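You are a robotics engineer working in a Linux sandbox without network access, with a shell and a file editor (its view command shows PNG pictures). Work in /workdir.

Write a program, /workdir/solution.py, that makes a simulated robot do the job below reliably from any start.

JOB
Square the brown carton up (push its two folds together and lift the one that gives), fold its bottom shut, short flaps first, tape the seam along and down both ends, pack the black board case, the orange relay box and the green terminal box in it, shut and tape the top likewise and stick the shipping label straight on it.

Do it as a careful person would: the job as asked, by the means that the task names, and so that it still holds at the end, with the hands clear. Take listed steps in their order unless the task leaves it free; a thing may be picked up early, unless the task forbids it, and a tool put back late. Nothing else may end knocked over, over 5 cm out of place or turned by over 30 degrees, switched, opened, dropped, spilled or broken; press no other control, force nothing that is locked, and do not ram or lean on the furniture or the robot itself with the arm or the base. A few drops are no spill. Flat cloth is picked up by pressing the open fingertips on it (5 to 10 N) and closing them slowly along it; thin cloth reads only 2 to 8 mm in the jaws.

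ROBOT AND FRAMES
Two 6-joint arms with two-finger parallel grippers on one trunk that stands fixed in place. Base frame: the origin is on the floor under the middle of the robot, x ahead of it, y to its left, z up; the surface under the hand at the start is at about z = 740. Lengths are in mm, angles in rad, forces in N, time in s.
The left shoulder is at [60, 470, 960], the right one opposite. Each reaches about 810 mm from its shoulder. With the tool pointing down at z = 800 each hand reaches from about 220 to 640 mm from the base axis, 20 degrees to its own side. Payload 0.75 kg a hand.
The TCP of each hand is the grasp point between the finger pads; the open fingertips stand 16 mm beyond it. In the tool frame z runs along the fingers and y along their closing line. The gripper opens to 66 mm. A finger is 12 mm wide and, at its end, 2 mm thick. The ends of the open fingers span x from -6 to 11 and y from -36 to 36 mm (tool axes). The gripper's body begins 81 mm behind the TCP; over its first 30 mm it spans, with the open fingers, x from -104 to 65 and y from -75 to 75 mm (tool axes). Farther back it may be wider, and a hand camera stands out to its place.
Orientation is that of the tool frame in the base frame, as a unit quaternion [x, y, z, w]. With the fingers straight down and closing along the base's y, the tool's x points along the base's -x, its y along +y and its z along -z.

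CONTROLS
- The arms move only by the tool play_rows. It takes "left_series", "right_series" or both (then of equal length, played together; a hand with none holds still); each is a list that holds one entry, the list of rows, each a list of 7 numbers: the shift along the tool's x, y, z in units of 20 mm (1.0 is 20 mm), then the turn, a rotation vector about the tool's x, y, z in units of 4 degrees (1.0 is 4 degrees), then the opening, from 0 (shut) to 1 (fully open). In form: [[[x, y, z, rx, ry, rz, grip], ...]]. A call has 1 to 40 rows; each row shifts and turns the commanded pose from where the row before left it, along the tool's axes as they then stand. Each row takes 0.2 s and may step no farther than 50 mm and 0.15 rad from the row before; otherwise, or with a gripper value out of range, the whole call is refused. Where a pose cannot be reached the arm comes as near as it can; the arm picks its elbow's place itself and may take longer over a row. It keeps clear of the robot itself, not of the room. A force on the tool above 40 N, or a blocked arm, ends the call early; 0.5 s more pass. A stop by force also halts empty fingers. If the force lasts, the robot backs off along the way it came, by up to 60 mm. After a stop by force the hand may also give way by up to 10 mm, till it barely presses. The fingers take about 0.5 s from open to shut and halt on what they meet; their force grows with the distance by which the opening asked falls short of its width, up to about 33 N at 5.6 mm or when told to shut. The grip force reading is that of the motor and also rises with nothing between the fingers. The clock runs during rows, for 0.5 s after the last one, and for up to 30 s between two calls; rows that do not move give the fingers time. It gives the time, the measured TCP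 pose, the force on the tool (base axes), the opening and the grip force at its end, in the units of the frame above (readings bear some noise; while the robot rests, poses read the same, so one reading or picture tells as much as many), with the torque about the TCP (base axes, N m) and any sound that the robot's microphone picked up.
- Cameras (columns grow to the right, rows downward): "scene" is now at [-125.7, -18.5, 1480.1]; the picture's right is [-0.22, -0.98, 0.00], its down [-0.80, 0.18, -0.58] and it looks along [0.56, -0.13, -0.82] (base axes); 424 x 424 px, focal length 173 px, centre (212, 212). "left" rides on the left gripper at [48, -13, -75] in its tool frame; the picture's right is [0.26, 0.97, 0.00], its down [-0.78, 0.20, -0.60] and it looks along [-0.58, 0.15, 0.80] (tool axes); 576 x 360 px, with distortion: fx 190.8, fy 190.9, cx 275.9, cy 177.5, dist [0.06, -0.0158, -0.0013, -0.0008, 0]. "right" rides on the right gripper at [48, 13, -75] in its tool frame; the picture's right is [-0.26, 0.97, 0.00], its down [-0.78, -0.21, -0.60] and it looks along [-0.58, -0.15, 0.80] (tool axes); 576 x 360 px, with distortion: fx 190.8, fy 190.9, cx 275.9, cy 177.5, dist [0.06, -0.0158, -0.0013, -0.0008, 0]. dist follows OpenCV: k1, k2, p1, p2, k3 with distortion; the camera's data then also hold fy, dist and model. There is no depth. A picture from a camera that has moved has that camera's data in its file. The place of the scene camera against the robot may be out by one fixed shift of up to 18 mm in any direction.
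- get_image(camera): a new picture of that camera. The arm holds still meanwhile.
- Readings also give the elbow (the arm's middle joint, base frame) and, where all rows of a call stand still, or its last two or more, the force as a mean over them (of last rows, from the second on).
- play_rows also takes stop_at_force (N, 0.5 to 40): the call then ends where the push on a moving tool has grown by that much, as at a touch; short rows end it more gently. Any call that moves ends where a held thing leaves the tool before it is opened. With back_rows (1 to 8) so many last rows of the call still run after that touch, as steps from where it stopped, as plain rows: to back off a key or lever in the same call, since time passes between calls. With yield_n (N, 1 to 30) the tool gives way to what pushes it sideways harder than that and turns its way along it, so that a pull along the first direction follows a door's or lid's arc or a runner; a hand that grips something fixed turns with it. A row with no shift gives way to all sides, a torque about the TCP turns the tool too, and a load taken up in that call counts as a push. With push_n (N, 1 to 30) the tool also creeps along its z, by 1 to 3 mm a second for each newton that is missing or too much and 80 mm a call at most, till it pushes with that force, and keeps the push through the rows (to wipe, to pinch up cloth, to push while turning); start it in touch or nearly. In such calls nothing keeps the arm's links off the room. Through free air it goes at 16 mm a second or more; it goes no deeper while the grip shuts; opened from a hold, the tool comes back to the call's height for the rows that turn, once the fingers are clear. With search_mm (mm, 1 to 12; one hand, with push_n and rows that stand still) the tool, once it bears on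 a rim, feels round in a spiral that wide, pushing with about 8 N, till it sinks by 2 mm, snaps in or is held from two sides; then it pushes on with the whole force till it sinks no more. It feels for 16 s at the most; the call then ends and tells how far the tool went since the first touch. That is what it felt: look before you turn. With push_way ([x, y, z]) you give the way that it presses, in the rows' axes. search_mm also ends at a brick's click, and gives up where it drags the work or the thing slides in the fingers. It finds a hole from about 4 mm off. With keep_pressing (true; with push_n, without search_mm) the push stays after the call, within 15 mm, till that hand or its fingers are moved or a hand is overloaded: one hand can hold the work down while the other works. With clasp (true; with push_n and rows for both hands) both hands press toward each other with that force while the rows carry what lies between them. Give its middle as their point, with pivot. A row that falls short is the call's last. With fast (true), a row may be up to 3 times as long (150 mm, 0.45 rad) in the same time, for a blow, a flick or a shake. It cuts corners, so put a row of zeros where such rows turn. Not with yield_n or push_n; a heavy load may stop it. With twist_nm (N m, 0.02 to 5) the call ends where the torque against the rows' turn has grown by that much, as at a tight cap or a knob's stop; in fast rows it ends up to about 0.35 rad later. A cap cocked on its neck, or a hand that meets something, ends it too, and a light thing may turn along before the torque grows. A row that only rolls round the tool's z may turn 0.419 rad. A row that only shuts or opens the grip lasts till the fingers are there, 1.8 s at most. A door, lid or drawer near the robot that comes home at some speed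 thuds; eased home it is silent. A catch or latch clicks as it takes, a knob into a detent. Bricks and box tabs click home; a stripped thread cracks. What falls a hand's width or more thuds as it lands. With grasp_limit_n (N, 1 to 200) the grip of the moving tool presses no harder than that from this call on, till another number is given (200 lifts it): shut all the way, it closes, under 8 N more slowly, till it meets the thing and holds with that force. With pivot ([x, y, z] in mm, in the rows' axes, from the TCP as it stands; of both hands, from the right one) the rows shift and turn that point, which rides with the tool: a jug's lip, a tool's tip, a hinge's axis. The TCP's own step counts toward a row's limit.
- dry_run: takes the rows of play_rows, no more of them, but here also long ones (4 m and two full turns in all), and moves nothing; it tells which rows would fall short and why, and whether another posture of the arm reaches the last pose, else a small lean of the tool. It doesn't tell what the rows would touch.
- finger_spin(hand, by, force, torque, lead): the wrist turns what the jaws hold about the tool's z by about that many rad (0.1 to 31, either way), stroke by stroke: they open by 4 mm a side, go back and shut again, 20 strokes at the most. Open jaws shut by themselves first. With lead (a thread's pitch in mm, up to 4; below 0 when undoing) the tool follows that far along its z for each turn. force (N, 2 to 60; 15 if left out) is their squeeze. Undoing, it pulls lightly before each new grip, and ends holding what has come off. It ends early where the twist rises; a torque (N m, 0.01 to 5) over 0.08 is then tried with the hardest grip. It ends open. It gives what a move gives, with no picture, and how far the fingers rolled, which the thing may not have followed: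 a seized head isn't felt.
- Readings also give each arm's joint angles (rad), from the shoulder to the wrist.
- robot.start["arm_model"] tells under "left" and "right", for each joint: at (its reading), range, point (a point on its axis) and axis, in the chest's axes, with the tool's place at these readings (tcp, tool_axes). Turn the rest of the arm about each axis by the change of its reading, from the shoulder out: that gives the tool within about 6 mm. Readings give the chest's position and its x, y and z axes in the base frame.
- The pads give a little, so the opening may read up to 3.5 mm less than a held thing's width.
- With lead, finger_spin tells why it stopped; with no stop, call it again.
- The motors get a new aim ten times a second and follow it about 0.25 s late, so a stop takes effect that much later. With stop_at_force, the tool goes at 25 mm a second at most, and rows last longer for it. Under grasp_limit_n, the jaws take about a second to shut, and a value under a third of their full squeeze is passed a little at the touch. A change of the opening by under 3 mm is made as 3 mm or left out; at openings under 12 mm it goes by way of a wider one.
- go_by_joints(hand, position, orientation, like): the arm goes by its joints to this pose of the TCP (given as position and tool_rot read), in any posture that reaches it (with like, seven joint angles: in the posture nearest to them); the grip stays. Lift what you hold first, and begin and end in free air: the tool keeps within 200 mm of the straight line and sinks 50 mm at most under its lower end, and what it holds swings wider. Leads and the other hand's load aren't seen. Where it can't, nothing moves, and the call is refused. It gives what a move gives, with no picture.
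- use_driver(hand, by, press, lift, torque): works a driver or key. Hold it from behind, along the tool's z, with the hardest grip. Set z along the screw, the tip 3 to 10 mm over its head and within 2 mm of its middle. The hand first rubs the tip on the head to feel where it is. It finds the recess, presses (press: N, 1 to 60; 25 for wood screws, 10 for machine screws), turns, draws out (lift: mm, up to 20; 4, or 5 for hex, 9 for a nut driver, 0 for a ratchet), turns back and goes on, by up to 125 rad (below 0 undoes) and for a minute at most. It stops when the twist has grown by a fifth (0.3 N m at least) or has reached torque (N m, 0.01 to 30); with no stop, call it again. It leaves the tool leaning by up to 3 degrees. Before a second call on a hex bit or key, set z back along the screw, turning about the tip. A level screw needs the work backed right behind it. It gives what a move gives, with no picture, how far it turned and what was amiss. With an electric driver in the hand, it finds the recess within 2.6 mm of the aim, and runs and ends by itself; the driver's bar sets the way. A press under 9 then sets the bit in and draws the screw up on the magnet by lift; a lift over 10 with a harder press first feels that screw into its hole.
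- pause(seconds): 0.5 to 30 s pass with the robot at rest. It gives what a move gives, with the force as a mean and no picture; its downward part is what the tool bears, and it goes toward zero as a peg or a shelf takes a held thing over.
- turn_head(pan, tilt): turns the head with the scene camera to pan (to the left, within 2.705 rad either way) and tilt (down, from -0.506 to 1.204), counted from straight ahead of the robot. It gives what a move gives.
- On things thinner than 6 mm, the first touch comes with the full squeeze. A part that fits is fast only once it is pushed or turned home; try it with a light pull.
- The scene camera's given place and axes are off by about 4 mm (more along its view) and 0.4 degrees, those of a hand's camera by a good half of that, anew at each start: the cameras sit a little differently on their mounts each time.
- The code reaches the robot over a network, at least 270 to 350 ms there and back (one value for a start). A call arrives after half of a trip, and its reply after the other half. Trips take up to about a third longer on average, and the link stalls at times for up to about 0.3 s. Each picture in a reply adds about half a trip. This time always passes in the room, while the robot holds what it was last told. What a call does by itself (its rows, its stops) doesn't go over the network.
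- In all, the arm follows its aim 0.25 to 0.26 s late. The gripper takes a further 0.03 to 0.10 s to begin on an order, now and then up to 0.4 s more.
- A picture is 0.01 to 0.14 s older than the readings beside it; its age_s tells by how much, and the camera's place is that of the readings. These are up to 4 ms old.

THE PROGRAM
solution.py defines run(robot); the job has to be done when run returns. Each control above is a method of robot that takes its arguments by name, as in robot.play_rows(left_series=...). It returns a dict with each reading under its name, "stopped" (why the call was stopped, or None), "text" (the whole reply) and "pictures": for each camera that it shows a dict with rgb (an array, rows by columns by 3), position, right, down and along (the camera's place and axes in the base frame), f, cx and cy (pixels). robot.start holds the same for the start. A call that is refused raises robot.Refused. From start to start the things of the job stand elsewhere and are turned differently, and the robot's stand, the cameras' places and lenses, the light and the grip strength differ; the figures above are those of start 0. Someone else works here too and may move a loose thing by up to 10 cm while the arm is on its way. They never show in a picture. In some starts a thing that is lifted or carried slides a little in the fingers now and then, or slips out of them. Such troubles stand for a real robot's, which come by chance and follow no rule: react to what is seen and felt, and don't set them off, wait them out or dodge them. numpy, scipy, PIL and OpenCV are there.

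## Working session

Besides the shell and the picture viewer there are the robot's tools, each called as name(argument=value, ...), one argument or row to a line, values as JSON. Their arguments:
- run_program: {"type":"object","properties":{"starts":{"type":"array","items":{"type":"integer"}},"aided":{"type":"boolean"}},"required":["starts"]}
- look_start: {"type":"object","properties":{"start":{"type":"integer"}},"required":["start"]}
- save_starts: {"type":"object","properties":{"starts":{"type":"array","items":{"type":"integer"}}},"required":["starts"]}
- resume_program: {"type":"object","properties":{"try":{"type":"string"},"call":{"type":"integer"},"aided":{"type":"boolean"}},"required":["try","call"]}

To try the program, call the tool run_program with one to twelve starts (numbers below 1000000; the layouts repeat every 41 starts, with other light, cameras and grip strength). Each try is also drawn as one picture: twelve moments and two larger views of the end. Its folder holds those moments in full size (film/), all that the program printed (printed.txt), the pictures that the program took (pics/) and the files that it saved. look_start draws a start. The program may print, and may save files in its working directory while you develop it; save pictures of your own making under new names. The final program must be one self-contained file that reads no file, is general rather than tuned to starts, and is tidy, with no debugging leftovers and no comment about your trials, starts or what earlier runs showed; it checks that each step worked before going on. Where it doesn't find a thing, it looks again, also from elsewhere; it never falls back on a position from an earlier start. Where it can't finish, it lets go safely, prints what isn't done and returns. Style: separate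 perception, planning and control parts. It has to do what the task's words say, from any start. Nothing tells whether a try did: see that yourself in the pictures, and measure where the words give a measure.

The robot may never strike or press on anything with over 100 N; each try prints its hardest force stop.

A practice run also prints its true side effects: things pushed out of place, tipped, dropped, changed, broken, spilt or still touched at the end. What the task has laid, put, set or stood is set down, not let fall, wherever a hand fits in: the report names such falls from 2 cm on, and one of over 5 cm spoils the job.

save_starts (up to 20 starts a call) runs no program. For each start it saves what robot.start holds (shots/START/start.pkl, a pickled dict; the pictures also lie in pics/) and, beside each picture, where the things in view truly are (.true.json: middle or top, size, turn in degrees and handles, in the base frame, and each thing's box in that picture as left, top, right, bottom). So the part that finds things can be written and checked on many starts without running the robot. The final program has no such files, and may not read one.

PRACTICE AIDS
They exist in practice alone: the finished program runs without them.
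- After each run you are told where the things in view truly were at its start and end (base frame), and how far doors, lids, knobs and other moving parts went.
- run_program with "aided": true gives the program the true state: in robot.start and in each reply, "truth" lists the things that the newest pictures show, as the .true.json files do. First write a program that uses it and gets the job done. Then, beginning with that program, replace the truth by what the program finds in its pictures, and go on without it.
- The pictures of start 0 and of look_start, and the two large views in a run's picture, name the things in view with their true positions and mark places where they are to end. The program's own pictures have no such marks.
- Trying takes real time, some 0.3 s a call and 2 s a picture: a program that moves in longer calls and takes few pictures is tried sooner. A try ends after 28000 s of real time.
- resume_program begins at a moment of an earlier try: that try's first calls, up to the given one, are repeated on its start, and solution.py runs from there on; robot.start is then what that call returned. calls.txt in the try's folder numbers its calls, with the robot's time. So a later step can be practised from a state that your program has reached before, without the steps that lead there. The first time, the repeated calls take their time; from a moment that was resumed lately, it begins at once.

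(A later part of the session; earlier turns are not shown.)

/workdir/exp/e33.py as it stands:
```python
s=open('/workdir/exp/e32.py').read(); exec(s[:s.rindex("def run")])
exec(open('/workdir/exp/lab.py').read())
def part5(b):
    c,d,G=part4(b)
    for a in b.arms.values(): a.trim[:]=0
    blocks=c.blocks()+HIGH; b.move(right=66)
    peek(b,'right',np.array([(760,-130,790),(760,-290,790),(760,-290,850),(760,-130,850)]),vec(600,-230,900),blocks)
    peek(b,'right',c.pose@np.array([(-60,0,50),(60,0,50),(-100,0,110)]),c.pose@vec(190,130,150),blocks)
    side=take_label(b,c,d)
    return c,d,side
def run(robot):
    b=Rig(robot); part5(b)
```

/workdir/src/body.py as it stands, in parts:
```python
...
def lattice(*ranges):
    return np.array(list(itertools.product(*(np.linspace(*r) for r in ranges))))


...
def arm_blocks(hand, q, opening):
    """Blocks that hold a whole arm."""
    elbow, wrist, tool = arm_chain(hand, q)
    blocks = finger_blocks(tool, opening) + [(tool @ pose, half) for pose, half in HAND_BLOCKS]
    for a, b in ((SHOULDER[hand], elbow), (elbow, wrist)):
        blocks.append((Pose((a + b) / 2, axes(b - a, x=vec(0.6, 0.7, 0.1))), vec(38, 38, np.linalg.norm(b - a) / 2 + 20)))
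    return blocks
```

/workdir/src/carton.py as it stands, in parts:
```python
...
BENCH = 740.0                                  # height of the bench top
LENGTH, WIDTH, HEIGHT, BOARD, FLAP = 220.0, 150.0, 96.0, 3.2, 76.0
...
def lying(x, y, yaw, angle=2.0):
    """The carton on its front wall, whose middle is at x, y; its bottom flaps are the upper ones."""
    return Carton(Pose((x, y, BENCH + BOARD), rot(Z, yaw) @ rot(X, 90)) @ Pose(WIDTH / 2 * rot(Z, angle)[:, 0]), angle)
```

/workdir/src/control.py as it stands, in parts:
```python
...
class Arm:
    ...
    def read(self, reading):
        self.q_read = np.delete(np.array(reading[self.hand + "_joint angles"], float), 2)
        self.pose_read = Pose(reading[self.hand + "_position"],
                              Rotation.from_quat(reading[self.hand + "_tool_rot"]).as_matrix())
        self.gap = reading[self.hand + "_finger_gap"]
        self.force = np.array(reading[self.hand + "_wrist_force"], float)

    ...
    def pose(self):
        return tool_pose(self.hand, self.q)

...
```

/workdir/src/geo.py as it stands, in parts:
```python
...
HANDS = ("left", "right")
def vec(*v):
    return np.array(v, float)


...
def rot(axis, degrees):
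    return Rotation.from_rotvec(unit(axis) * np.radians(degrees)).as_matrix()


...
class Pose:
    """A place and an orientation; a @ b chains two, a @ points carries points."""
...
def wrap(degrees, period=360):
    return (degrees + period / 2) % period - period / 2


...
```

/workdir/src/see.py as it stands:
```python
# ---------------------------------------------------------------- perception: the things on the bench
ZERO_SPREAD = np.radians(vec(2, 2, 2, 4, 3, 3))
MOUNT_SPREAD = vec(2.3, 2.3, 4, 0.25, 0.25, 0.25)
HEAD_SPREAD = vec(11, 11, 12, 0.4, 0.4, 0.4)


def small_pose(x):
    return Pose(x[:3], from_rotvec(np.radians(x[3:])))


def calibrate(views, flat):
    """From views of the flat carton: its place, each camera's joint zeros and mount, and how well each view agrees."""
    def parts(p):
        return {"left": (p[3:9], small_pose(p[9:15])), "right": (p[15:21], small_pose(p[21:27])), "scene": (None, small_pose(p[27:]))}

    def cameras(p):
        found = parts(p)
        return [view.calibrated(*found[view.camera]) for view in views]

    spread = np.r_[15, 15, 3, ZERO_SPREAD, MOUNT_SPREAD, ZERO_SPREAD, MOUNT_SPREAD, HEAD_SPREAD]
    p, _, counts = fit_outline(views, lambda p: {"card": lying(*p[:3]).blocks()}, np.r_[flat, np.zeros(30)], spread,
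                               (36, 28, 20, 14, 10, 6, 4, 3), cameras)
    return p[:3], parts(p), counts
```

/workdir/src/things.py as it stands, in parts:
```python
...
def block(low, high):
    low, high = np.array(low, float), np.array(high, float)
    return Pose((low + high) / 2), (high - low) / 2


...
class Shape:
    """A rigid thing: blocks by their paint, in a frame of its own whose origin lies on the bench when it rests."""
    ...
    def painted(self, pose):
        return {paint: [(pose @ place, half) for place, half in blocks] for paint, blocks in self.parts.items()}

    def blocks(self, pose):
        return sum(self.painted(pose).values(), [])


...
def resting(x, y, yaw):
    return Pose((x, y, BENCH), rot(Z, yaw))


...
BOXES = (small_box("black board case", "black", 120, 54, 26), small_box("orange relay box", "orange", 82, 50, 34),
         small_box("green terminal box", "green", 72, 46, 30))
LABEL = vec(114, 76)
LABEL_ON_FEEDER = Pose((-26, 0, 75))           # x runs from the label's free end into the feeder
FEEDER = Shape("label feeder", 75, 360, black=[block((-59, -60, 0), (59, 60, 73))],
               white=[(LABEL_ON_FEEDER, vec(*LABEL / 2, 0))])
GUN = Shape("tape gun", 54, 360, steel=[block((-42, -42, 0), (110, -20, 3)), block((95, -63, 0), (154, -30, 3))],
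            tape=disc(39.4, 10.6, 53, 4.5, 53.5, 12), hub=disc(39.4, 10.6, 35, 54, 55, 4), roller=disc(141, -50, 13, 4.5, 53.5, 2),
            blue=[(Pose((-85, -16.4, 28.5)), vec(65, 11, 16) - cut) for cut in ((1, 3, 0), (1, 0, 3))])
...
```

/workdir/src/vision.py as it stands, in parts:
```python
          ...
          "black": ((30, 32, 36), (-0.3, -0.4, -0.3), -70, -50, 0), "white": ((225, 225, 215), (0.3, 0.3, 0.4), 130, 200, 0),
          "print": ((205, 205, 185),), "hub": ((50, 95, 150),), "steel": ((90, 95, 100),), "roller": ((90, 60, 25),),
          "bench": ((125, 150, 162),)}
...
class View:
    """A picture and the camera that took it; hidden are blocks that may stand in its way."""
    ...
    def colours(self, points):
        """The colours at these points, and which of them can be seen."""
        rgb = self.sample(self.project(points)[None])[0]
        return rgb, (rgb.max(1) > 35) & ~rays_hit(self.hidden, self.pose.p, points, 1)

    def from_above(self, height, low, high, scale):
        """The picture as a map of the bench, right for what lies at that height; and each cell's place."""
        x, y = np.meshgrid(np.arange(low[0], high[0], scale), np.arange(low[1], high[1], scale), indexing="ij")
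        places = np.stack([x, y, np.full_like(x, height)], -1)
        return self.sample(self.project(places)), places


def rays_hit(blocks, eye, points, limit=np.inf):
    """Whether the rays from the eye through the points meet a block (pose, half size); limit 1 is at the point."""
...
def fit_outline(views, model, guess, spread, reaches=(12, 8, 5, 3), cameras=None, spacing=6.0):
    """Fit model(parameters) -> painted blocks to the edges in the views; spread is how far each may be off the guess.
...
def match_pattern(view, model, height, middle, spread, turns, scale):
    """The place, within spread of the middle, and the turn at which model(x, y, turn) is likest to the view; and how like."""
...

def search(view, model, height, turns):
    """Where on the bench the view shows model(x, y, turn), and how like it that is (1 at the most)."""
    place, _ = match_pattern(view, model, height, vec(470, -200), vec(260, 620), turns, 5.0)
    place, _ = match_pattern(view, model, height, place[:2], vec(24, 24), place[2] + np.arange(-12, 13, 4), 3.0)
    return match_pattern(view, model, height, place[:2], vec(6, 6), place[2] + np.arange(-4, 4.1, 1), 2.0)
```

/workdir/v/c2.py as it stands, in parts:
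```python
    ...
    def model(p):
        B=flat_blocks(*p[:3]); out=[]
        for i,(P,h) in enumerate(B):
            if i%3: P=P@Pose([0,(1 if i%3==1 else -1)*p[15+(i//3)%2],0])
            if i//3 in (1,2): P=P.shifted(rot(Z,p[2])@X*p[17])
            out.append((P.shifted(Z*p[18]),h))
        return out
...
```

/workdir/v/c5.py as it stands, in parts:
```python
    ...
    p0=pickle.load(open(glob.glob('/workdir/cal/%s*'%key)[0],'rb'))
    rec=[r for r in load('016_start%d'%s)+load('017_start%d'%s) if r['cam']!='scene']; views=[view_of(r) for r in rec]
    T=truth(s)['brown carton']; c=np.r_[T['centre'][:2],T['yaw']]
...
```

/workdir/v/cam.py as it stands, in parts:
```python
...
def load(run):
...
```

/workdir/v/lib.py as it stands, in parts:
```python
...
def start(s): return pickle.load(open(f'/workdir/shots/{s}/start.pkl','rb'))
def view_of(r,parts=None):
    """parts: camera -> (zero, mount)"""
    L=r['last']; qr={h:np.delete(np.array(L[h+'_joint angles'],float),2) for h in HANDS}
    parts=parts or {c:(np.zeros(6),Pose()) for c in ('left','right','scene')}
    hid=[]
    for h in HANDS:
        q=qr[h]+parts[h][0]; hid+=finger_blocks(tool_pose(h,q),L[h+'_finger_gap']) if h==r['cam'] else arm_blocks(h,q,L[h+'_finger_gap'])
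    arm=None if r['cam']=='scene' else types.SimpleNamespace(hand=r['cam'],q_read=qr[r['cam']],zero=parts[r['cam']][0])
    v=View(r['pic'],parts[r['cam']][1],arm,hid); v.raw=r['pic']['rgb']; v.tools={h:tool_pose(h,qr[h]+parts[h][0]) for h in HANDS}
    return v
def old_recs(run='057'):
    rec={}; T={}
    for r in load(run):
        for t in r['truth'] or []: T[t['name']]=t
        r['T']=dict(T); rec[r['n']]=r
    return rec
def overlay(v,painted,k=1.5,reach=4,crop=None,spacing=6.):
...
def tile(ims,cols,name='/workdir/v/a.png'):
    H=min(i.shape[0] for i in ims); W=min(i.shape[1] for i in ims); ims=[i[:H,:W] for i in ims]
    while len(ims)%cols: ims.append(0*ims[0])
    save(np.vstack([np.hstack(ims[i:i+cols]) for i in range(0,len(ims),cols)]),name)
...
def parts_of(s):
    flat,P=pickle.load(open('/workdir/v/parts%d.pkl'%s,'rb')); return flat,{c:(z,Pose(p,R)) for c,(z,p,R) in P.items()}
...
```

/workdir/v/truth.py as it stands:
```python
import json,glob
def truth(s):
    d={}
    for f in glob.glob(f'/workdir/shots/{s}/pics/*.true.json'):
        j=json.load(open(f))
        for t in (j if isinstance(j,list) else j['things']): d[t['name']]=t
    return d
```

```bash
cd /workdir && cat > /tmp/z7.py <<'E'
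import sys; sys.path.insert(0,'/workdir/v')
from lib import *
flat,parts=parts_of(17); d=np.r_[flat[:2]-(425,-135),0]; R=old_recs('057')
rng=np.random.default_rng(0); ims=[]
names={'black board case':BOXES[0],'orange relay box':BOXES[1],'green terminal box':BOXES[2],'label feeder':FEEDER,'blue tape gun':GUN}
B,O,Gr,F,U=names
for nm,ns in ((B,(189,)),(B,(193,)),(B,(205,)),(B,(210,)),(O,(189,)),(O,(229,)),(O,(241,)),(O,(247,)),(Gr,(189,)),(Gr,(269,)),(Gr,(288,)),(F,(189,)),(F,(430,)),(F,(432,)),(F,(193,)),(F,(229,)),(U,(32,)),(U,(78,)),(U,(189,)),(U,(359,))):
    vs=[view_of(R[n],parts) for n in ns]; t=R[ns[0]]['T'].get(nm) or truth(17)[nm]; sh=names[nm]
    p=np.r_[(t['centre']+d)[:2],t['yaw']+90*(nm==F)]; m=lambda q:sh.painted(resting(*q)); E=[]; t0=time.time()
    for k in range(4):
        sp=vec(4,4,3); x,dd,cn=fit_outline(vs,m,p+rng.normal(size=3)*sp*.7,sp,(16,10,6,4,3),spacing=4.); E.append(x-p)
    E=np.array(E); print(nm[:6],ns,vs[0].camera,'err',E.mean(0),'sd',E.std(0),'doubt',dd,cn.ravel(),'%.2f'%((time.time()-t0)/4))
    if vs[0].camera!='scene': ims.append(overlay(vs[0],m(x),.8,reach=3,spacing=4.))
tile(ims,4)
E
timeout 300 python3 /tmp/z7.py
```

```text
black  (189,) scene err [-0.5 -0.3 -0. ] sd [0.7 0.2 0.4] doubt [1.9 1.2 1.6] [48 98] 0.01
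black  (193,) left err [-2.3  0.4 -0.1] sd [0. 0. 0.] doubt [0.2 0.2 0.3] [71 86] 0.01
black  (205,) scene err [-0.3 -0.9 -0. ] sd [0.7 0.6 0.7] doubt [2.  2.3 2.4] [25 98] 0.01
black  (210,) right err [ 0.  -3.4  0.6] sd [0.2 0.6 0.3] doubt [0.4 0.5 1. ] [31 41] 0.01
orange (189,) scene err [ 0.  -0.7  0.6] sd [1.2 1.3 1.2] doubt [2.  2.1 2.7] [23 80] 0.01
orange (229,) left err [-2.9 -1.1  1.9] sd [1.  0.1 0.2] doubt [0.6 0.3 0.5] [36 52] 0.01
orange (241,) scene err [ 0.3 -0.3  0.8] sd [1.  1.1 2. ] doubt [2.1 2.  2.7] [23 80] 0.01
orange (247,) right err [ 0.3 -2.8  0.2] sd [0.1 0.2 0.5] doubt [0.3 0.2 0.6] [28 40] 0.01
green  (189,) scene err [ 0.6 -0.   0.9] sd [0.3 0.3 1.6] doubt [1.5 1.5 2.3] [53 72] 0.01
green  (269,) left err [-1.1  1.6  1.7] sd [0.2 0.1 0.6] doubt [0.3 0.6 0.6] [36 50] 0.01
green  (288,) right err [ 0.6 -3.1 -0.8] sd [0.1 0.2 0.5] doubt [0.4 0.3 0.6] [27 40] 0.01
label  (189,) scene err [0.6 0.2 0.3] sd [2.  0.1 0.1] doubt [1.7 0.7 0.9] [194 248] 0.02
label  (430,) left err [-4.4  1.7  0. ] sd [0.4 0.  0.2] doubt [0.6 0.2 0.3] [ 96 183] 0.02
label  (432,) left err [-4.7  2.   0.2] sd [0.1 0.2 0.6] doubt [0.4 0.2 0.2] [ 76 172] 0.02
label  (193,) left err [ 1.4  0.9 -0.4] sd [3.3 0.3 0.3] doubt [0.3 0.6 0.6] [41 74] 0.02
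label  (229,) left err [ 6.1 -0.2 -0.2] sd [0.  0.1 0.2] doubt [0.9 0.6 0.7] [104 212] 0.02
blue t (32,) scene err [-0.1 -2.8 -0.9] sd [0.4 0.2 0.1] doubt [1.2 0.9 0.7] [201 211] 0.08
blue t (78,) right err [ 0.1 -1.   0.7] sd [0. 0. 0.] doubt [0.2 0.2 0.2] [ 97 146] 0.08
blue t (189,) scene err [ 0.7 -3.1 -1.3] sd [0.7 0.3 0.2] doubt [1.2 1.  0.7] [197 211] 0.08
blue t (359,) right err [ 0.8 -1.4  0.2] sd [0.  0.1 0. ] doubt [0.2 0.2 0.2] [103 146] 0.08
```

View /workdir/v/a.png

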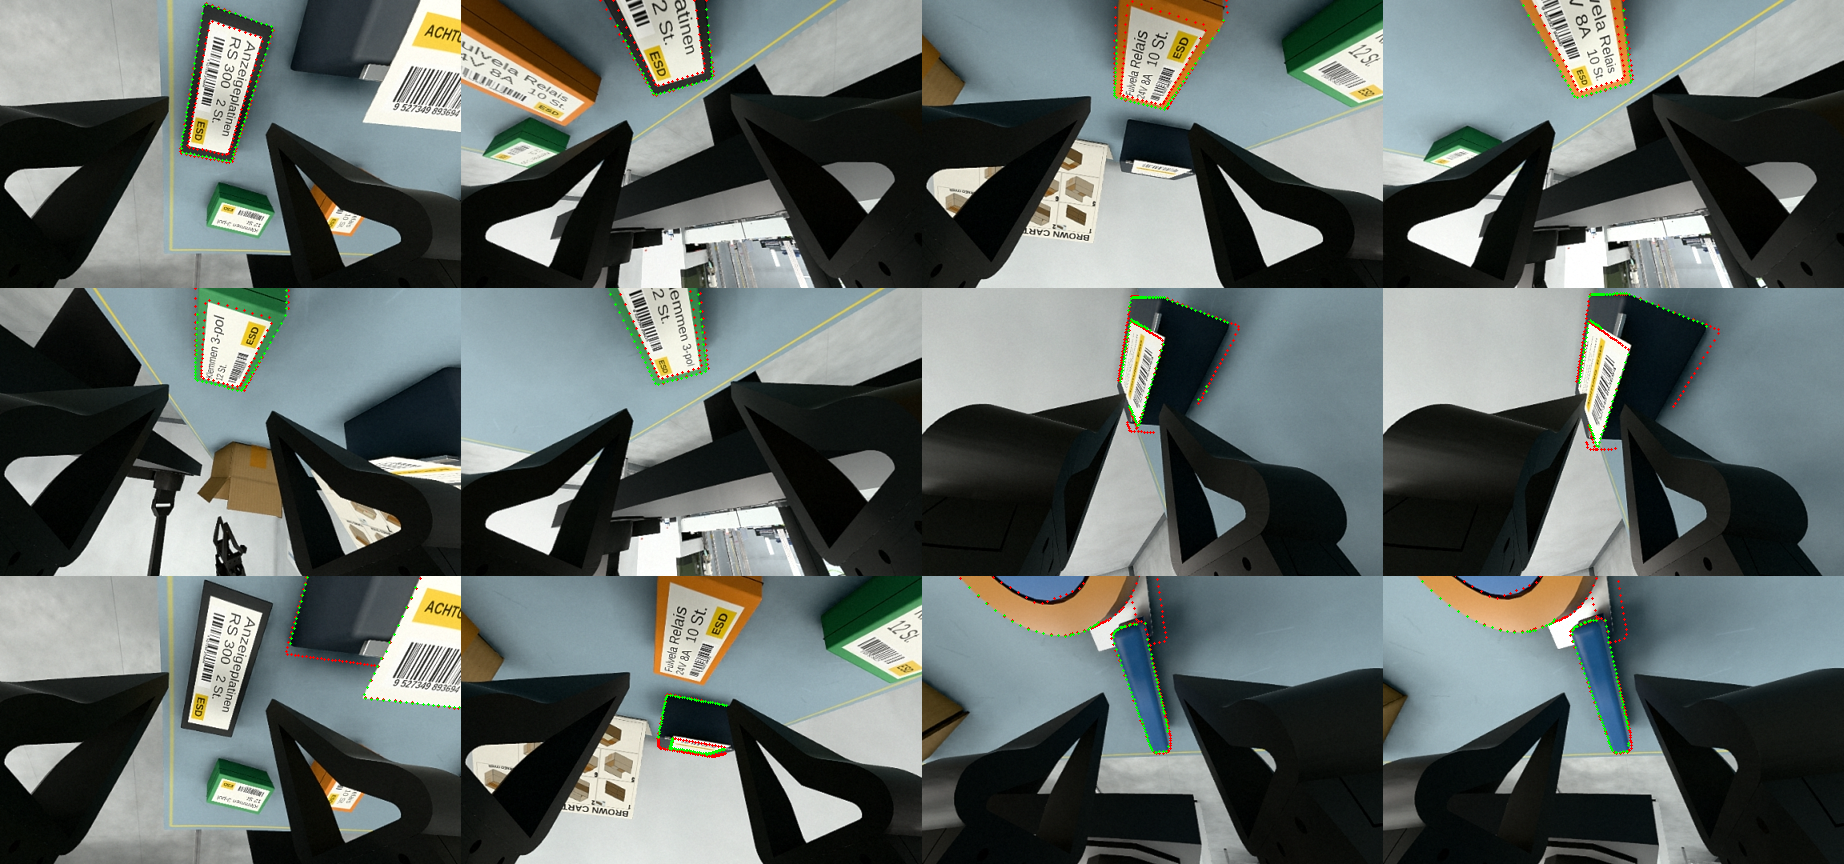

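```bash
cd /workdir && cat > /tmp/z8.py <<'E'
exec(open('/tmp/z3.py').read().split('def rounded')[0])
flat,parts=parts_of(17); d=np.r_[flat[:2]-(425,-135),0]; R=old_recs('057')
vs=[view_of(r,parts) for r in load('017_start17')[1:]]+[view_of(R[n],parts) for n in (430,432,193,229)]
def m(p):
    P=resting(*(vec(561,110,0)+d)[:2],0)@Pose((0,p[8],0)); x0,x1,hy,h,l0,l1,lw,lz=p[:8]
    return Shape('f',75,360,black=[block((x0,-hy,0),(x1,hy,h))],white=[block((l0,-lw,lz-.01),(l1,lw,lz+.01))]).painted(P)
p,dd,cn=fit_outline(vs,m,vec(-48,59,58,72,-83,31,38,75,0),vec(6,4,3,3,3,3,2,2,2),(16,10,6,4,3,3),spacing=4.); print(p,dd,cn.T)
E
timeout 100 python3 /tmp/z8.py; python3 - <<'E'
import sys; sys.path.insert(0,'/workdir/v')
from lib import *
print([n for n in truth(3)])
for s in (0,3,14,20): print({k:v for k,v in truth(s).items() if 'leaf' in k or 'instr' in k or 'sheet' in k or 'card ' in k})
R=old_recs('057'); print([t for n,t in R[479]['T'].items() if 'brown' not in n])
E
grep -h -i -E "leaflet|sheet" runs/0*/log.txt runs/0*/printed.txt | head -3
```

```text
[-51.5  54.6  59.3  71.3 -86.2  31.6  38.1  74.3   0.6] [0.2 0.6 0.1 0.6 0.4 0.8 0.1 0.1 0.1] [[  7  49   0 150  74  47  49   0 126 155  33   0   0 132  63  45 131 117  39 132]
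 [  8  69   0 191  76  55  49   0 172 237  33   0   0 178  99  47 181 167  71 201]]
['brown carton', 'black board case', 'brown carton inside', 'orange relay box', 'green terminal box', 'shipping label', 'brown carton back wall', 'brown carton back top flap', 'brown carton back bottom flap', 'label feeder', 'blue tape gun', 'carton leaflet', 'brown carton front top flap', 'brown carton left wall', 'brown carton left top flap', 'brown carton front bottom flap']
{}
{'carton leaflet': {'name': 'carton leaflet', 'centre': [683.0, -328.0, 873.0], 'size': [420.0, 193.0, 265.0], 'yaw': -87.0, 'tilt': 0, 'foot_top_z': [740.0, 1005.0], 'box': [55, 197, 166, 244]}}
{'carton leaflet': {'name': 'carton leaflet', 'centre': [763.0, -314.0, 873.0], 'size': [420.0, 193.0, 265.0], 'yaw': -99.0, 'tilt': 0, 'foot_top_z': [740.0, 1005.0], 'box': [7, 195, 162, 369]}}
{}
[{'name': 'black board case', 'centre': [359.0, -91.0, 760.0], 'size': [120.0, 54.0, 26.0], 'yaw': -156.0, 'tilt': 0, 'foot_top_z': [747.0, 773.0]}, {'name': 'orange relay box', 'centre': [405.0, -226.0, 764.0], 'size': [82.0, 50.0, 34.0], 'yaw': -156.0, 'tilt': 0, 'foot_top_z': [747.0, 781.0]}, {'name': 'green terminal box', 'centre': [367.0, -166.0, 758.0], 'size': [72.0, 46.0, 30.0], 'yaw': -153.0, 'tilt': 0, 'foot_top_z': [743.0, 773.0]}, {'name': 'shipping label', 'centre': [354.0, 7.0, 840.0], 'size': [76.0, 114.0, 0.0], 'yaw': -144.0, 'tilt': 0, 'foot_top_z': [840.0, 841.0]}, {'name': 'label feeder', 'centre': [561.0, 110.0, 777.0], 'size': [120.0, 118.0, 75.0], 'yaw': -90.0, 'tilt': 0, 'foot_top_z': [740.0, 815.0]}, {'name': 'blue tape gun', 'centre': [459.0, -542.0, 769.0], 'size': [307.0, 125.0, 58.0], 'yaw': 6.0, 'tilt': 0, 'foot_top_z': [740.0, 798.0], 'handles': [[368.0, -568.0, 769.0]]}, {'name': 'carton leaflet',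 'centre': [774.0, -210.0, 873.0], 'size': [420.0, 193.0, 265.0], 'yaw': -90.0, 'tilt': 0, 'foot_top_z': [740.0, 1005.0]}, {'name': 'black test plug', 'centre': [515.0, -940.0, 746.0], 'size': [13.0, 13.0, 59.0], 'yaw': -90.0, 'tilt': 90, 'foot_top_z': [740.0, 753.0]}]
{'stopped': None, 'text': 'taken', 'taken': '', 'truth': [{'name': 'brown carton', 'centre': [343.0, -222.0, 742.0], 'size': [220.0, 96.0, 4.0], 'yaw': -80.0, 'tilt': 0, 'foot_top_z': [740.0, 743.0]}, {'name': 'black board case', 'centre': [340.0, 75.0, 753.0], 'size': [120.0, 54.0, 26.0], 'yaw': -82.0, 'tilt': 0, 'foot_top_z': [740.0, 766.0]}, {'name': 'brown carton inside', 'top': [301.0, -229.0, 818.0], 'size': [208.0, 138.0], 'yaw': -80.0}, {'name': 'orange relay box', 'centre': [442.0, 131.0, 757.0], 'size': [82.0, 50.0, 34.0], 'yaw': -170.0, 'tilt': 0, 'foot_top_z': [740.0, 774.0]}, {'name': 'green terminal box', 'centre': [300.0, -47.0, 755.0], 'size': [72.0, 46.0, 30.0], 'yaw': 121.0, 'tilt': 0, 'foot_top_z': [740.0, 770.0]}, {'name': 'shipping label', 'centre': [463.0, -10.0, 815.0], 'size': [76.0, 114.0, 0.0], 'yaw': -75.0, 'tilt': 0, 'foot_top_z': [814.0, 816.0]}, {'name': 'carton leaflet', 'centre': [683.0, -328.0, 873.0], 'size': [420.0, 193.0, 265.0], 'yaw': -87.0, 'tilt': 0, 'foot_top_z': [740.0, 1005.0]}, {'name': 'brown carton back top flap', 'centre': [455.0, -354.0, 751.0], 'handles': [[484.0, -349.0, 751.0]], 'moves': 'turns', 'axis': [-0.18, 0.98, 0.0], 'pivot': [417.0, -361.0, 751.0], 'now': 0.0, 'shut_open': [90.0, 0.0]}, {'name': 'brown carton front top flap', 'centre': [428.0, -206.0, 742.0], 'handles': [[457.0, -201.0, 742.0]], 'moves': 'turns', 'axis': [0.18, -0.98, 0.0], 'pivot': [390.0, -213.0, 742.0], 'now': 0.0, 'shut_open': [90.0, 0.0]}, {'name': 'brown carton back wall', 'centre':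 [370.0, -369.0, 751.0], 'moves': 'turns', 'axis': [-0.98, -0.18, 0.0], 'pivot': [389.0, -477.0, 749.0], 'now': 178.0, 'shut_open': [90.0, 0.0]}, {'name': 'brown carton left top flap', 'centre': [418.0, -172.0, 748.0], 'handles': [[447.0, -167.0, 748.0]], 'moves': 'turns', 'axis': [-0.18, 0.98, -0.03], 'pivot': [380.0, -179.0, 748.0], 'now': 0.0, 'shut_open': [90.0, 0.0]}, {'name': 'brown carton left wall', 'centre': [337.0, -187.0, 748.0], 'moves': 'turns', 'axis': [-0.98, -0.18, 0.0], 'pivot': [350.0, -261.0, 749.0], 'now': 2.0, 'shut_open': [90.0, 0.0]}, {'name': 'brown carton back bottom flap', 'centre': [285.0, -385.0, 751.0], 'handles': [[262.0, -425.0, 751.0]], 'moves': 'turns', 'axis': [0.18, -0.98, 0.0], 'pivot': [322.0, -378.0, 751.0], 'now': 0.0, 'shut_open': [90.0, 0.0]}, {'name': 'label feeder', 'centre': [488.0, -3.0, 777.0], 'size': [120.0, 118.0, 75.0], 'yaw': -75.0, 'tilt': 0, 'foot_top_z': [740.0, 815.0]}, {'name': 'brown carton front bottom flap', 'centre': [258.0, -237.0, 742.0], 'handles': [[222.0, -207.0, 742.0]], 'moves': 'turns', 'axis': [-0.18, 0.98, 0.0], 'pivot': [295.0, -230.0, 742.0], 'now': 0.0, 'shut_open': [90.0, 0.0]}, {'name': 'blue tape gun', 'centre': [476.0, -656.0, 769.0], 'size': [307.0, 125.0, 58.0], 'yaw': 9.0, 'tilt': 0, 'foot_top_z': [740.0, 798.0], 'handles': [[386.0, -689.0, 769.0]]}], 'pictures': {'right': {'position': array([ 476.9, -332.8,  980. ]), 'right': array([-0.0105,  0.9999, -0.0072]), 'down': array([0.3945, 0.0108, 0.9188]), 'along': array([ 0.9188,  0.0067, -0.3946]), 'f': 190.8, 'cx': 275.9, 'cy': 177.5, 'fy': 190.9, 'dist': array([ 0.06  , -0.0158, -0.0013, -0.0008,  0.    ]), 'model': 'radial', 'age_s': 0.048, 'rgb': array([[[133, 161, 169],
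```

```bash
cd /workdir && python3 - <<'E'
s=open('src/things.py').read()
s=s.replace('black=[block((-59, -60, 0), (59, 60, 73))]','black=[block((-51, -59, 0), (56, 59, 72))]').replace('Pose((-26, 0, 75)) ','Pose((-27, 0, 74.5))')
s+='''LEAFLET = Shape("leaflet", 0, 360, paper=[(Pose((67, 0, 132), rot(Y, 27)), vec(1, 210, 148))])
'''
open('src/things.py','w').write(s)
s=open('src/vision.py').read()
s=s.replace('"roller": ((90, 60, 25),),','"roller": ((90, 60, 25),), "paper": ((200, 195, 178),),')
i=s.index('def search(')
s=s[:i]+'''def search(view, model, height, middle, spread, turns):
    """Where the view shows model(x, y, turn), within spread of the middle, and how like it that is (1 at the most)."""
    place, _ = match_pattern(view, model, height, middle, spread, turns, 5.0)
    place, _ = match_pattern(view, model, height, place[:2], vec(24, 24), place[2] + np.arange(-12, 13, 4), 3.0)
    return match_pattern(view, model, height, place[:2], vec(6, 6), place[2] + np.arange(-4, 4.1, 1), 2.0)
'''
open('src/vision.py','w').write(s)
E
cat > /tmp/z9.py <<'E'
import sys; sys.path.insert(0,'/workdir/v')
from lib import *
ims=[]
for s in range(40):
    st=start(s); v=View(st['pictures']['scene']); v.raw=st['pictures']['scene']['rgb']; T=truth(s); t0=time.time()
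    p,l=search(v,lambda *p:LEAFLET.painted(resting(*p)),BENCH,vec(660,-260),vec(130,200),np.arange(-24,25,12.)); t1=time.time()-t0
    t=T.get('carton leaflet'); e=''
    if t: e=p-np.r_[(vec(*t['centre'])-96*rot(Z,t['yaw']+90)[:,0])[:2],t['yaw']+90]
    f,l2=search(v,lambda *p:{'card':lying(*p).blocks()},BENCH+8,vec(450,-200),vec(250,350),np.arange(-180,0,12.))
    sc=[]
    for q in (f,np.r_[(resting(*f)@(150*X))[:2],f[2]+180]):
        pts=resting(*q)@lattice((22,58,13),(-115,115,24),(12,12,1)); rgb,ok=v.colours(pts); g=rgb.mean(1).reshape(13,24)[:,np.r_[0:7,17:24]]; prof=np.median(g,1); sc.append(1-prof[3:10].min()/np.median(prof))
    c=T['brown carton']; print(s,p,'%.2f'%l,e,'%.1f'%t1,'|',f,'%.2f'%l2,c['yaw'],'%.2f %.2f'%tuple(sc))
E
timeout 400 python3 /tmp/z9.py
```

```text
0 [ 772. -160.   -4.] 0.22  1.7 | [ 448. -180.  -89.] 0.82 -90.0 0.02 0.01
1 [ 650. -113.  -14.] 0.20  1.6 | [ 418. -218.  -87.] 0.83 -88.0 0.06 0.01
2 [772. -81.  36.] 0.12  1.6 | [405. -92. -72.] 0.81 -72.0 0.04 0.01
3 [ 575. -295.    6.] 0.22 [-12.1  38.    3. ] 1.6 | [ 346. -207.  -80.] 0.79 -80.0 0.15 0.00Traceback (most recent call last):
  File "/tmp/z9.py", line 13, in <module>
    c=T['brown carton']; print(s,p,'%.2f'%l,e,'%.1f'%t1,'|',f,'%.2f'%l2,c['yaw'],'%.2f %.2f'%tuple(sc))
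      ~^^^^^^^^^^^^^^^^
KeyError: 'brown carton'
```

```bash
cd /workdir && python3 - <<'E'
s=open('src/things.py').read()
s=s[:s.index('LEAFLET = ')]
open('src/things.py','w').write(s)
s=open('src/vision.py').read()
s=s.replace(' "paper": ((200, 195, 178),),','')
open('src/vision.py','w').write(s)
E
cat >> src/see.py <<'E'


def other_way_round(flat):
    return np.r_[(resting(*flat) @ (WIDTH * X))[:2], wrap(flat[2] + 180)]


def slot_darkness(views, flat):
    """How much darker than the card the views are where the flat carton's slots ought to be."""
    along = lattice((0, 0, 1), (60, 115, 12), (12, 12, 1))
    along = np.vstack([along, along * vec(1, -1, 1)]) + (WIDTH - LENGTH / 2) * X
    ratios = []
    for view in views:
        rgb, seen = zip(*(view.colours(resting(*flat) @ (along + offset * X)) for offset in (-16, 16, -3, -1, 1, 3)))
        value = np.mean(rgb, axis=2)
        ratios += list((value[2:].min(0) / (value[:2].min(0) + 1))[seen[0] & seen[1]])
    return 1 - np.median(ratios)


class BenchMap:
    """Where the bench top is free, but for the known things, and the leaflet that stands at its back."""
    LOW, HIGH, CELL = vec(150, -950), vec(900, 500), 5.0

    def __init__(self, view, known):
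        rgb, places = view.from_above(BENCH, self.LOW, self.HIGH, self.CELL)
        value = rgb.sum(2) + 1
        tint = (rgb[..., 2] - rgb[..., 0]) / value
        covered = rays_hit([(pose, half + 14) for pose, half in known], view.pose.p, places.reshape(-1, 3)).reshape(tint.shape)
        x, y = places[..., 0], places[..., 1]
        middle = ~covered & (np.abs(x - 450) < 130) & (np.abs(y + 250) < 420) & (tint > 0.03)
        bare = (np.abs(tint - np.median(tint[middle])) < 0.042) & (value > 0.5 * np.median(value[middle]))
        other = cv2.morphologyEx(np.uint8(~bare & ~covered), cv2.MORPH_OPEN, np.ones((4, 4)))
        self.room = self.CELL * cv2.distanceTransform(1 - other, cv2.DIST_L2, 3)
        back = (cv2.morphologyEx(other, cv2.MORPH_OPEN, np.ones((9, 15))) > 0) & (x > 520) & (y > -480) & (y < 60)
        foot = x[back].min() if back.any() else self.HIGH[0]
        side = y[back & (x < foot + 70)].max() if back.any() else 0
        self.leaflet = Pose((foot, side - 230, BENCH), rot(Y, 27)) @ Pose((100, 0, 120)), vec(100, 230, 180)

    def free(self, points):
        """How far each point is from the bench's edges and from unknown things."""
        cells = np.clip((points[..., :2] - self.LOW) / self.CELL, 0, vec(*self.room.shape) - 1).astype(int)
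        return self.room[cells[..., 0], cells[..., 1]]
E
cat > /tmp/z9.py <<'E'
import sys; sys.path.insert(0,'/workdir/v')
from lib import *
for s in (17,34):
    flat,parts=parts_of(s); vs=[view_of(r,parts) for r in load('017_start%d'%s)[1:]]; print(slot_darkness(vs,flat),slot_darkness(vs,other_way_round(flat)))
names={'black board case':BOXES[0],'orange relay box':BOXES[1],'green terminal box':BOXES[2],'label feeder':FEEDER,'blue tape gun':GUN}
ims=[]
for s in range(40):
    st=start(s); v=View(st['pictures']['scene']); T=truth(s); known=[]
    for h in HANDS: known+=[(p,hf+5) for p,hf in arm_blocks(h,np.delete(np.array(st[h+'_joint angles']),2),66)]
    for n,sh in names.items():
        if n in T: known+=sh.blocks(resting(*T[n]['centre'][:2],T[n]['yaw']+90*(sh is FEEDER)))
    if 'brown carton' in T: known+=lying(*T['brown carton']['centre'][:2],T['brown carton']['yaw']).blocks()
    m=BenchMap(v,known); rgb,pl=v.from_above(BENCH,m.LOW,m.HIGH,m.CELL); rgb[m.room<1]*=vec(1,.3,.3)
    f=m.leaflet[0]@vec(-100,230,-120); i,j=((f[:2]-m.LOW)/5).astype(int); rgb[i-1:i+1,max(j-92,0):j]=(255,255,0)
    im=np.ascontiguousarray(np.uint8(rgb)[::-1,::-1]); cv2.putText(im,str(s),(2,12),0,.45,(255,255,0),1); ims.append(im)
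tile(ims,5)
E
timeout 400 python3 /tmp/z9.py
```

```text
0.61504173 0.0027296543
0.44211185 -0.0021442175
```

View /workdir/v/a.png

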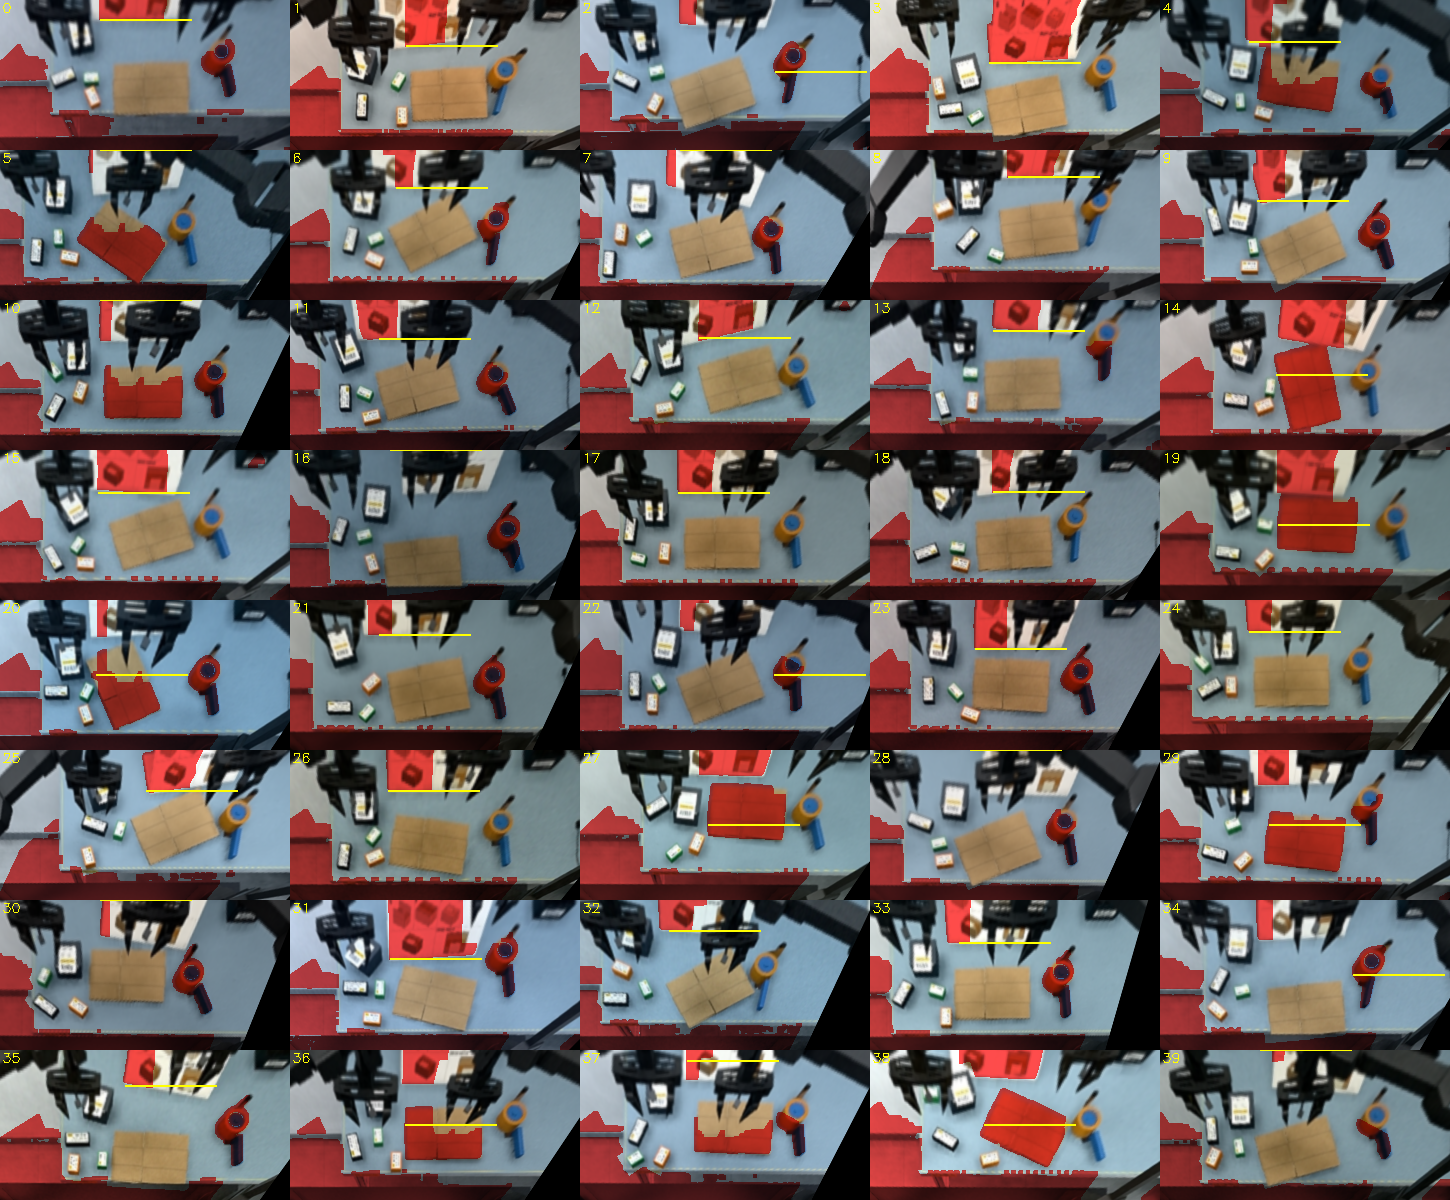

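```bash
cd /workdir && grep -l -i "drag" exp/*.py; for f in $(grep -l -i "drag" exp/*.py | head -3); do echo "== $f"; cut -c1-260 $f | head -40; done; grep -l -i "def drag\|# drag" runs/*/solution.py
```

```text
(no output)
```

```bash
cd /workdir && for n in 13 14 15 16 17 18; do echo "== e$n"; cut -c1-240 exp/e$n.py | head -24; done; ls -la --time-style=+%T exp | awk '{print $6,$7}' | sort | tr '\n' ' '
```

```text
== e13
exec(open('/workdir/exp/sq.py').read())
def run(robot):
    b=Rig(robot); p=calibrate(b); b.swing(left=[PARK],right=[PARK])
    d=np.r_[p[:2]-b.T['brown carton']['centre'][:2],0]; s17=p[0]>400
    square(b,Pose((*p[:2],740),rot(Z,p[2])),pics=True,top=143 if s17 else 135,hold=0 if s17 else 3)
    B=truebox(b,d); standup(b,B,(385,-160,-90)); b.pic('scene'); B=truebox(b,d)
    c=B.p+44.4*Z
    def T(h,phi,r):
        n=-SENSE[h]*B.R[:,0]; a=np.radians(phi); t=np.radians(np.interp(phi,[0,90,130],[55,30,18]))
        u=n*np.sin(a)+Z*np.cos(a); w=-n*np.cos(a)+Z*np.sin(a)
        return tip(c-n*111.6+r*u+w*4,n*np.sin(t)-Z*np.cos(t),x=-n),0
    both=lambda l:{h:[T(h,*x) for x in l] for h in HANDS}
    b.move(**{h:b.arms[h].target.shifted(70*Z) for h in HANDS}); b.move(**both([(-25,60)])); b.settle(*HANDS)
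    b.move(**both([(0,55),(20,52),(40,48)]),pace=8); b.move(**both([(20,52),(0,55),(-10,55)]),pace=8)
    b.move(**both([(20,52),(40,48),(60,45),(75,42),(90,40)]),pace=8); b.pic('scene'); b.move(**both([(70,45),(45,50),(20,52)]),pace=8)
    b.move(**both([(40,48),(60,45),(75,38),(90,32),(110,28),(125,26)]),pace=6); b.pic('scene'); b.call('pause',seconds=5); b.move(**both([(100,30),(70,45),(45,50),(20,52)]),pace=8)
    b.call('pause',seconds=10); b.pic('scene')
== e14
exec(open('/workdir/exp/sq.py').read())
def run(robot):
    b=Rig(robot); p=calibrate(b); b.swing(left=[PARK],right=[PARK])
    d=np.r_[p[:2]-b.T['brown carton']['centre'][:2],0]; s17=p[0]>400
    square(b,Pose((*p[:2],740),rot(Z,p[2])),pics=True,top=143 if s17 else 135,hold=0 if s17 else 3)
    B=truebox(b,d); standup2(b,B,(375,-140,-90),85); b.pic('scene'); B=truebox(b,d)
    if B.R[2,1]>-.95: return
    c=B.p+44.4*Z
    def T(h,phi,r):
        n=-SENSE[h]*B.R[:,0]; a=np.radians(phi); t=np.radians(np.interp(phi,[0,90,130],[55,30,18]))
        u=n*np.sin(a)+Z*np.cos(a); w=-n*np.cos(a)+Z*np.sin(a)
        return tip(c-n*111.6+r*u+w*4,n*np.sin(t)-Z*np.cos(t),x=-n),0
    both=lambda l:{h:[T(h,*x) for x in l] for h in HANDS}
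    for h in HANDS: b.travel(h,T(h,-25,60)[0],carton_blocks(B@Pose((0,0,-75)))+HIGH)
    b.move(**both([(-25,60)])); b.settle(*HANDS)
    b.move(**both([(0,55),(20,52),(40,48)]),pace=8); b.move(**both([(20,52),(0,55),(-10,55)]),pace=8)
    b.move(**both([(20,52),(40,48),(60,45),(75,42),(90,40)]),pace=8); b.pic('scene'); b.move(**both([(70,45),(45,50),(20,52)]),pace=8)
    b.move(**both([(40,48),(60,45),(75,38),(90,32),(110,28),(125,26)]),pace=6); b.pic('scene'); b.call('pause',seconds=5); b.move(**both([(100,30),(70,45),(45,50),(20,52)]),pace=8)
    b.call('pause',seconds=10); b.pic('scene')
== e15
exec(open('/workdir/exp/sq.py').read())
def run(robot):
    b=Rig(robot); p=calibrate(b); b.swing(left=[PARK],right=[PARK])
    d=np.r_[p[:2]-b.T['brown carton']['centre'][:2],0]; s17=p[0]>400
    square(b,Pose((*p[:2],740),rot(Z,p[2])),pics=True,top=143 if s17 else 135,hold=0 if s17 else 3)
    B=truebox(b,d); standup2(b,B,(375,-140,-90),85,False); B=truebox(b,d)
    c=B.p+44.4*Z+B.R[:,0]*9; c[2]=908.4
    def T(h,phi,r,off):
        n=-SENSE[h]*B.R[:,0]; a=np.radians(phi); t=np.radians(np.interp(phi,[0,90,130],[45,25,18]))
        u=n*np.sin(a)+Z*np.cos(a); w=-n*np.cos(a)+Z*np.sin(a)
        return tip(c+off*B.R[:,2]-n*111.6+r*u+w*6,n*np.sin(t)-Z*np.cos(t),x=-n),0
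    h='left'
    b.travel(h,T(h,-25,65,35)[0],carton_blocks(B@Pose((0,0,-75)))+HIGH); b.move(left=0); b.settle(h)
    for x in ((0,65,35),(5,65,35),(10,65,35),(20,65,35),(30,62,30),(15,65,30),(0,65,30),(-10,65,30),(45,60,20),(60,55,10),(75,50,0),(90,45,0)): b.move(left=T(h,*x),pace=6)
    b.pic('scene')
    for x in ((75,50,0),(60,55,0),(45,60,0),(20,60,0),(60,50,0),(90,35,0),(105,30,0),(120,28,0),(130,28,0)): b.move(left=T(h,*x),pace=6)
    b.pic('scene')
    for x in ((100,35,0),(75,50,0),(45,60,0)): b.move(left=T(h,*x),pace=6)
    b.pic('scene','left')
== e16
exec(open('/workdir/exp/sq.py').read())
def run(robot):
    b=Rig(robot); p=calibrate(b); b.swing(left=[PARK],right=[PARK])
    d=np.r_[p[:2]-b.T['brown carton']['centre'][:2],0]; s17=p[0]>400
    square(b,Pose((*p[:2],740),rot(Z,p[2])),pics=True,top=143 if s17 else 135,hold=0 if s17 else 3)
    B=truebox(b,d); standup2(b,B,(375,-140,-90),85,False); B=truebox(b,d)
    c=B.p+44.4*Z+B.R[:,0]*9; c[2]=908.4
    def T(h,phi,r,off):
        n=-SENSE[h]*B.R[:,0]; a=np.radians(phi); t=np.radians(np.interp(phi,[0,90,130],[45,28,20]))
        u=n*np.sin(a)+Z*np.cos(a); w=-n*np.cos(a)+Z*np.sin(a)
        return tip(c+off*B.R[:,2]-n*111.6+r*u+w*6,n*np.sin(t)-Z*np.cos(t)+.3*X,x=-n),w
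    h='left'
    b.travel(h,T(h,-25,65,55)[0],carton_blocks(B@Pose((0,0,-75)))+HIGH); b.move(left=0); b.settle(h)
    F=0; R0=b.right.pose
    def go(xs):
        nonlocal F
        for x in xs:
            P,w=T(h,*x); b.move(left=(P,-F*w),right=(F*w*vec(1,1,0)-4*Z),pace=6); f=felt(b.left); F=max(0,-f@w); log('   ',x,'F',f,'R',felt(b.right),'M %.2f'%(F*x[1]/1000))
    go(((0,65,55),(10,65,55),(20,65,55),(25,65,55),(30,65,55),(37,63,52),(45,62,50),(52,62,50),(60,60,45),(75,55,35),(90,50,20)))
    b.pic('scene')
    go(((80,50,20),(70,55,20),(60,55,20),(45,60,20),(30,60,20),(60,50,10),(90,35,0),(105,30,0),(120,28,0),(135,28,0),(150,28,0)))
    b.pic('scene')
    go(((120,28,0),(100,35,0),(75,50,0),(45,60,0)))
    b.pic('scene','left')
== e17
exec(open('/workdir/exp/sq.py').read())
def run(robot):
    b=Rig(robot); p=calibrate(b); b.swing(left=[PARK],right=[PARK])
    d=np.r_[p[:2]-b.T['brown carton']['centre'][:2],0]; s17=p[0]>400
    square(b,Pose((*p[:2],740),rot(Z,p[2])),pics=True,top=143 if s17 else 135,hold=0 if s17 else 3)
    B=truebox(b,d); standup2(b,B,(375,-140,-90),85,False)
    b.move(right=b.right.target.shifted(6*Z))
    c=level(true_carton(b,d),864); c=c.at(c.pose.shifted(c.pose.R[:,0]*9))
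    short_flap(b,c,'left',LEFT,50); b.pic('scene')
    c=level(true_carton(b,d),864)
    P=pinch(c,FRONT,35,50); log(P.p,P.R[:,2])
    b.move(left=30); b.travel('left',P.backed(40),c.blocks()+HIGH); b.settle('left'); b.move(left=P,pace=8); b.settle('left'); b.move(left=0,rest=2)
    b.move(right=(30,np.zeros(3)),rest=1); b.move(right=b.right.target.backed(50))
    c=level(true_carton(b,d),864)
    short_flap(b,c,'right',RIGHT,50); b.pic('scene','right')
    true_carton(b,d)
== e18
exec(open('/workdir/exp/sq.py').read())
def run(robot):
    b=Rig(robot); p=calibrate(b); b.swing(left=[PARK],right=[PARK])
    d=np.r_[p[:2]-b.T['brown carton']['centre'][:2],0]; s17=p[0]>400
    square(b,Pose((*p[:2],740),rot(Z,p[2])),pics=True,top=143 if s17 else 135,hold=0 if s17 else 3)
    B=truebox(b,d); standup2(b,B,(375,-140,-90),85,False)
    b.move(right=b.right.target.shifted(6*Z))
    c=level(true_carton(b,d),864); c=c.at(c.pose.shifted(c.pose.R[:,0]*9))
    short_flap(b,c,'left',LEFT,50); b.pic('scene')
    c=level(true_carton(b,d),864)
    P=pinch(c,FRONT,35,50); log(P.p,P.R[:,2])
    b.move(left=30); b.travel('left',P.backed(40),c.blocks()+HIGH); b.settle('left'); b.move(left=P,pace=8); b.settle('left'); b.move(left=0,rest=2)
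    b.move(right=(30,np.zeros(3)),rest=1); b.move(right=b.right.target.backed(50))
    c=level(true_carton(b,d),864)
    short_flap(b,c,'right',RIGHT,50); 
    c=level(true_carton(b,d),864); side=RIGHT; h='right'; n=c.wall(side).R[:,2]
    R=lambda t:axes(n*np.sin(np.radians(t))-Z*np.cos(np.radians(t)),x=-n)
    P=lambda f,r,t,M=1:touch(c,side,f,r,0,R(t),M)
    b.move(right=P(25,62,45,0)); b.settle(h)
    for g in ((45,60,45),(55,58,45),(65,55,45),(75,52,45),(85,50,45),(95,48,45),(105,46,45),(115,45,45),(100,46,45,.6),(85,50,45,.3),(70,55,45,0),(50,60,45,0)):
        w=P(*g); b.move(right=w,left=-w[1]*vec(1,1,0)-5*Z,pace=8)
        if g[0] in (75,115): b.pic('left')
    b.pic('right')
  18:54:30 e1.py 18:58:04 e2.py 19:00:45 e3.py 19:03:47 e4.py 19:07:10 e5.py 19:11:07 e6.py 19:15:02 e7.py 19:17:40 e8.py 19:20:20 e9.py 19:32:37 e10.py 19:34:39 cal.py 19:46:39 e11.py 19:54:16 e12.py 20:05:55 e13.py 20:13:28 e14.py 20:16:46 e15.py 20:25:52 e16.py 20:33:25 e17.py 20:36:08 e18.py 20:38:50 e19.py 20:43:30 e20.py 20:47:35 e21.py 21:20:45 e22.py 21:25:16 e23.py 21:43:18 e24.py 21:50:16 e25.py 21:57:12 e26.py 22:01:33 e27.py 22:10:58 e28.py 22:10:58 p1.py 22:24:27 e29.py 22:30:25 turn.py 22:33:06 e30.py 22:46:12 e31.py 22:46:12 pack.py 22:53:23 e32.py 22:53:23 gun.py 22:53:44 sq.py 23:08:35 e33.py 23:18:28 . 23:18:28 e34.py 23:18:28 lab.py 23:33:53 .. 
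```

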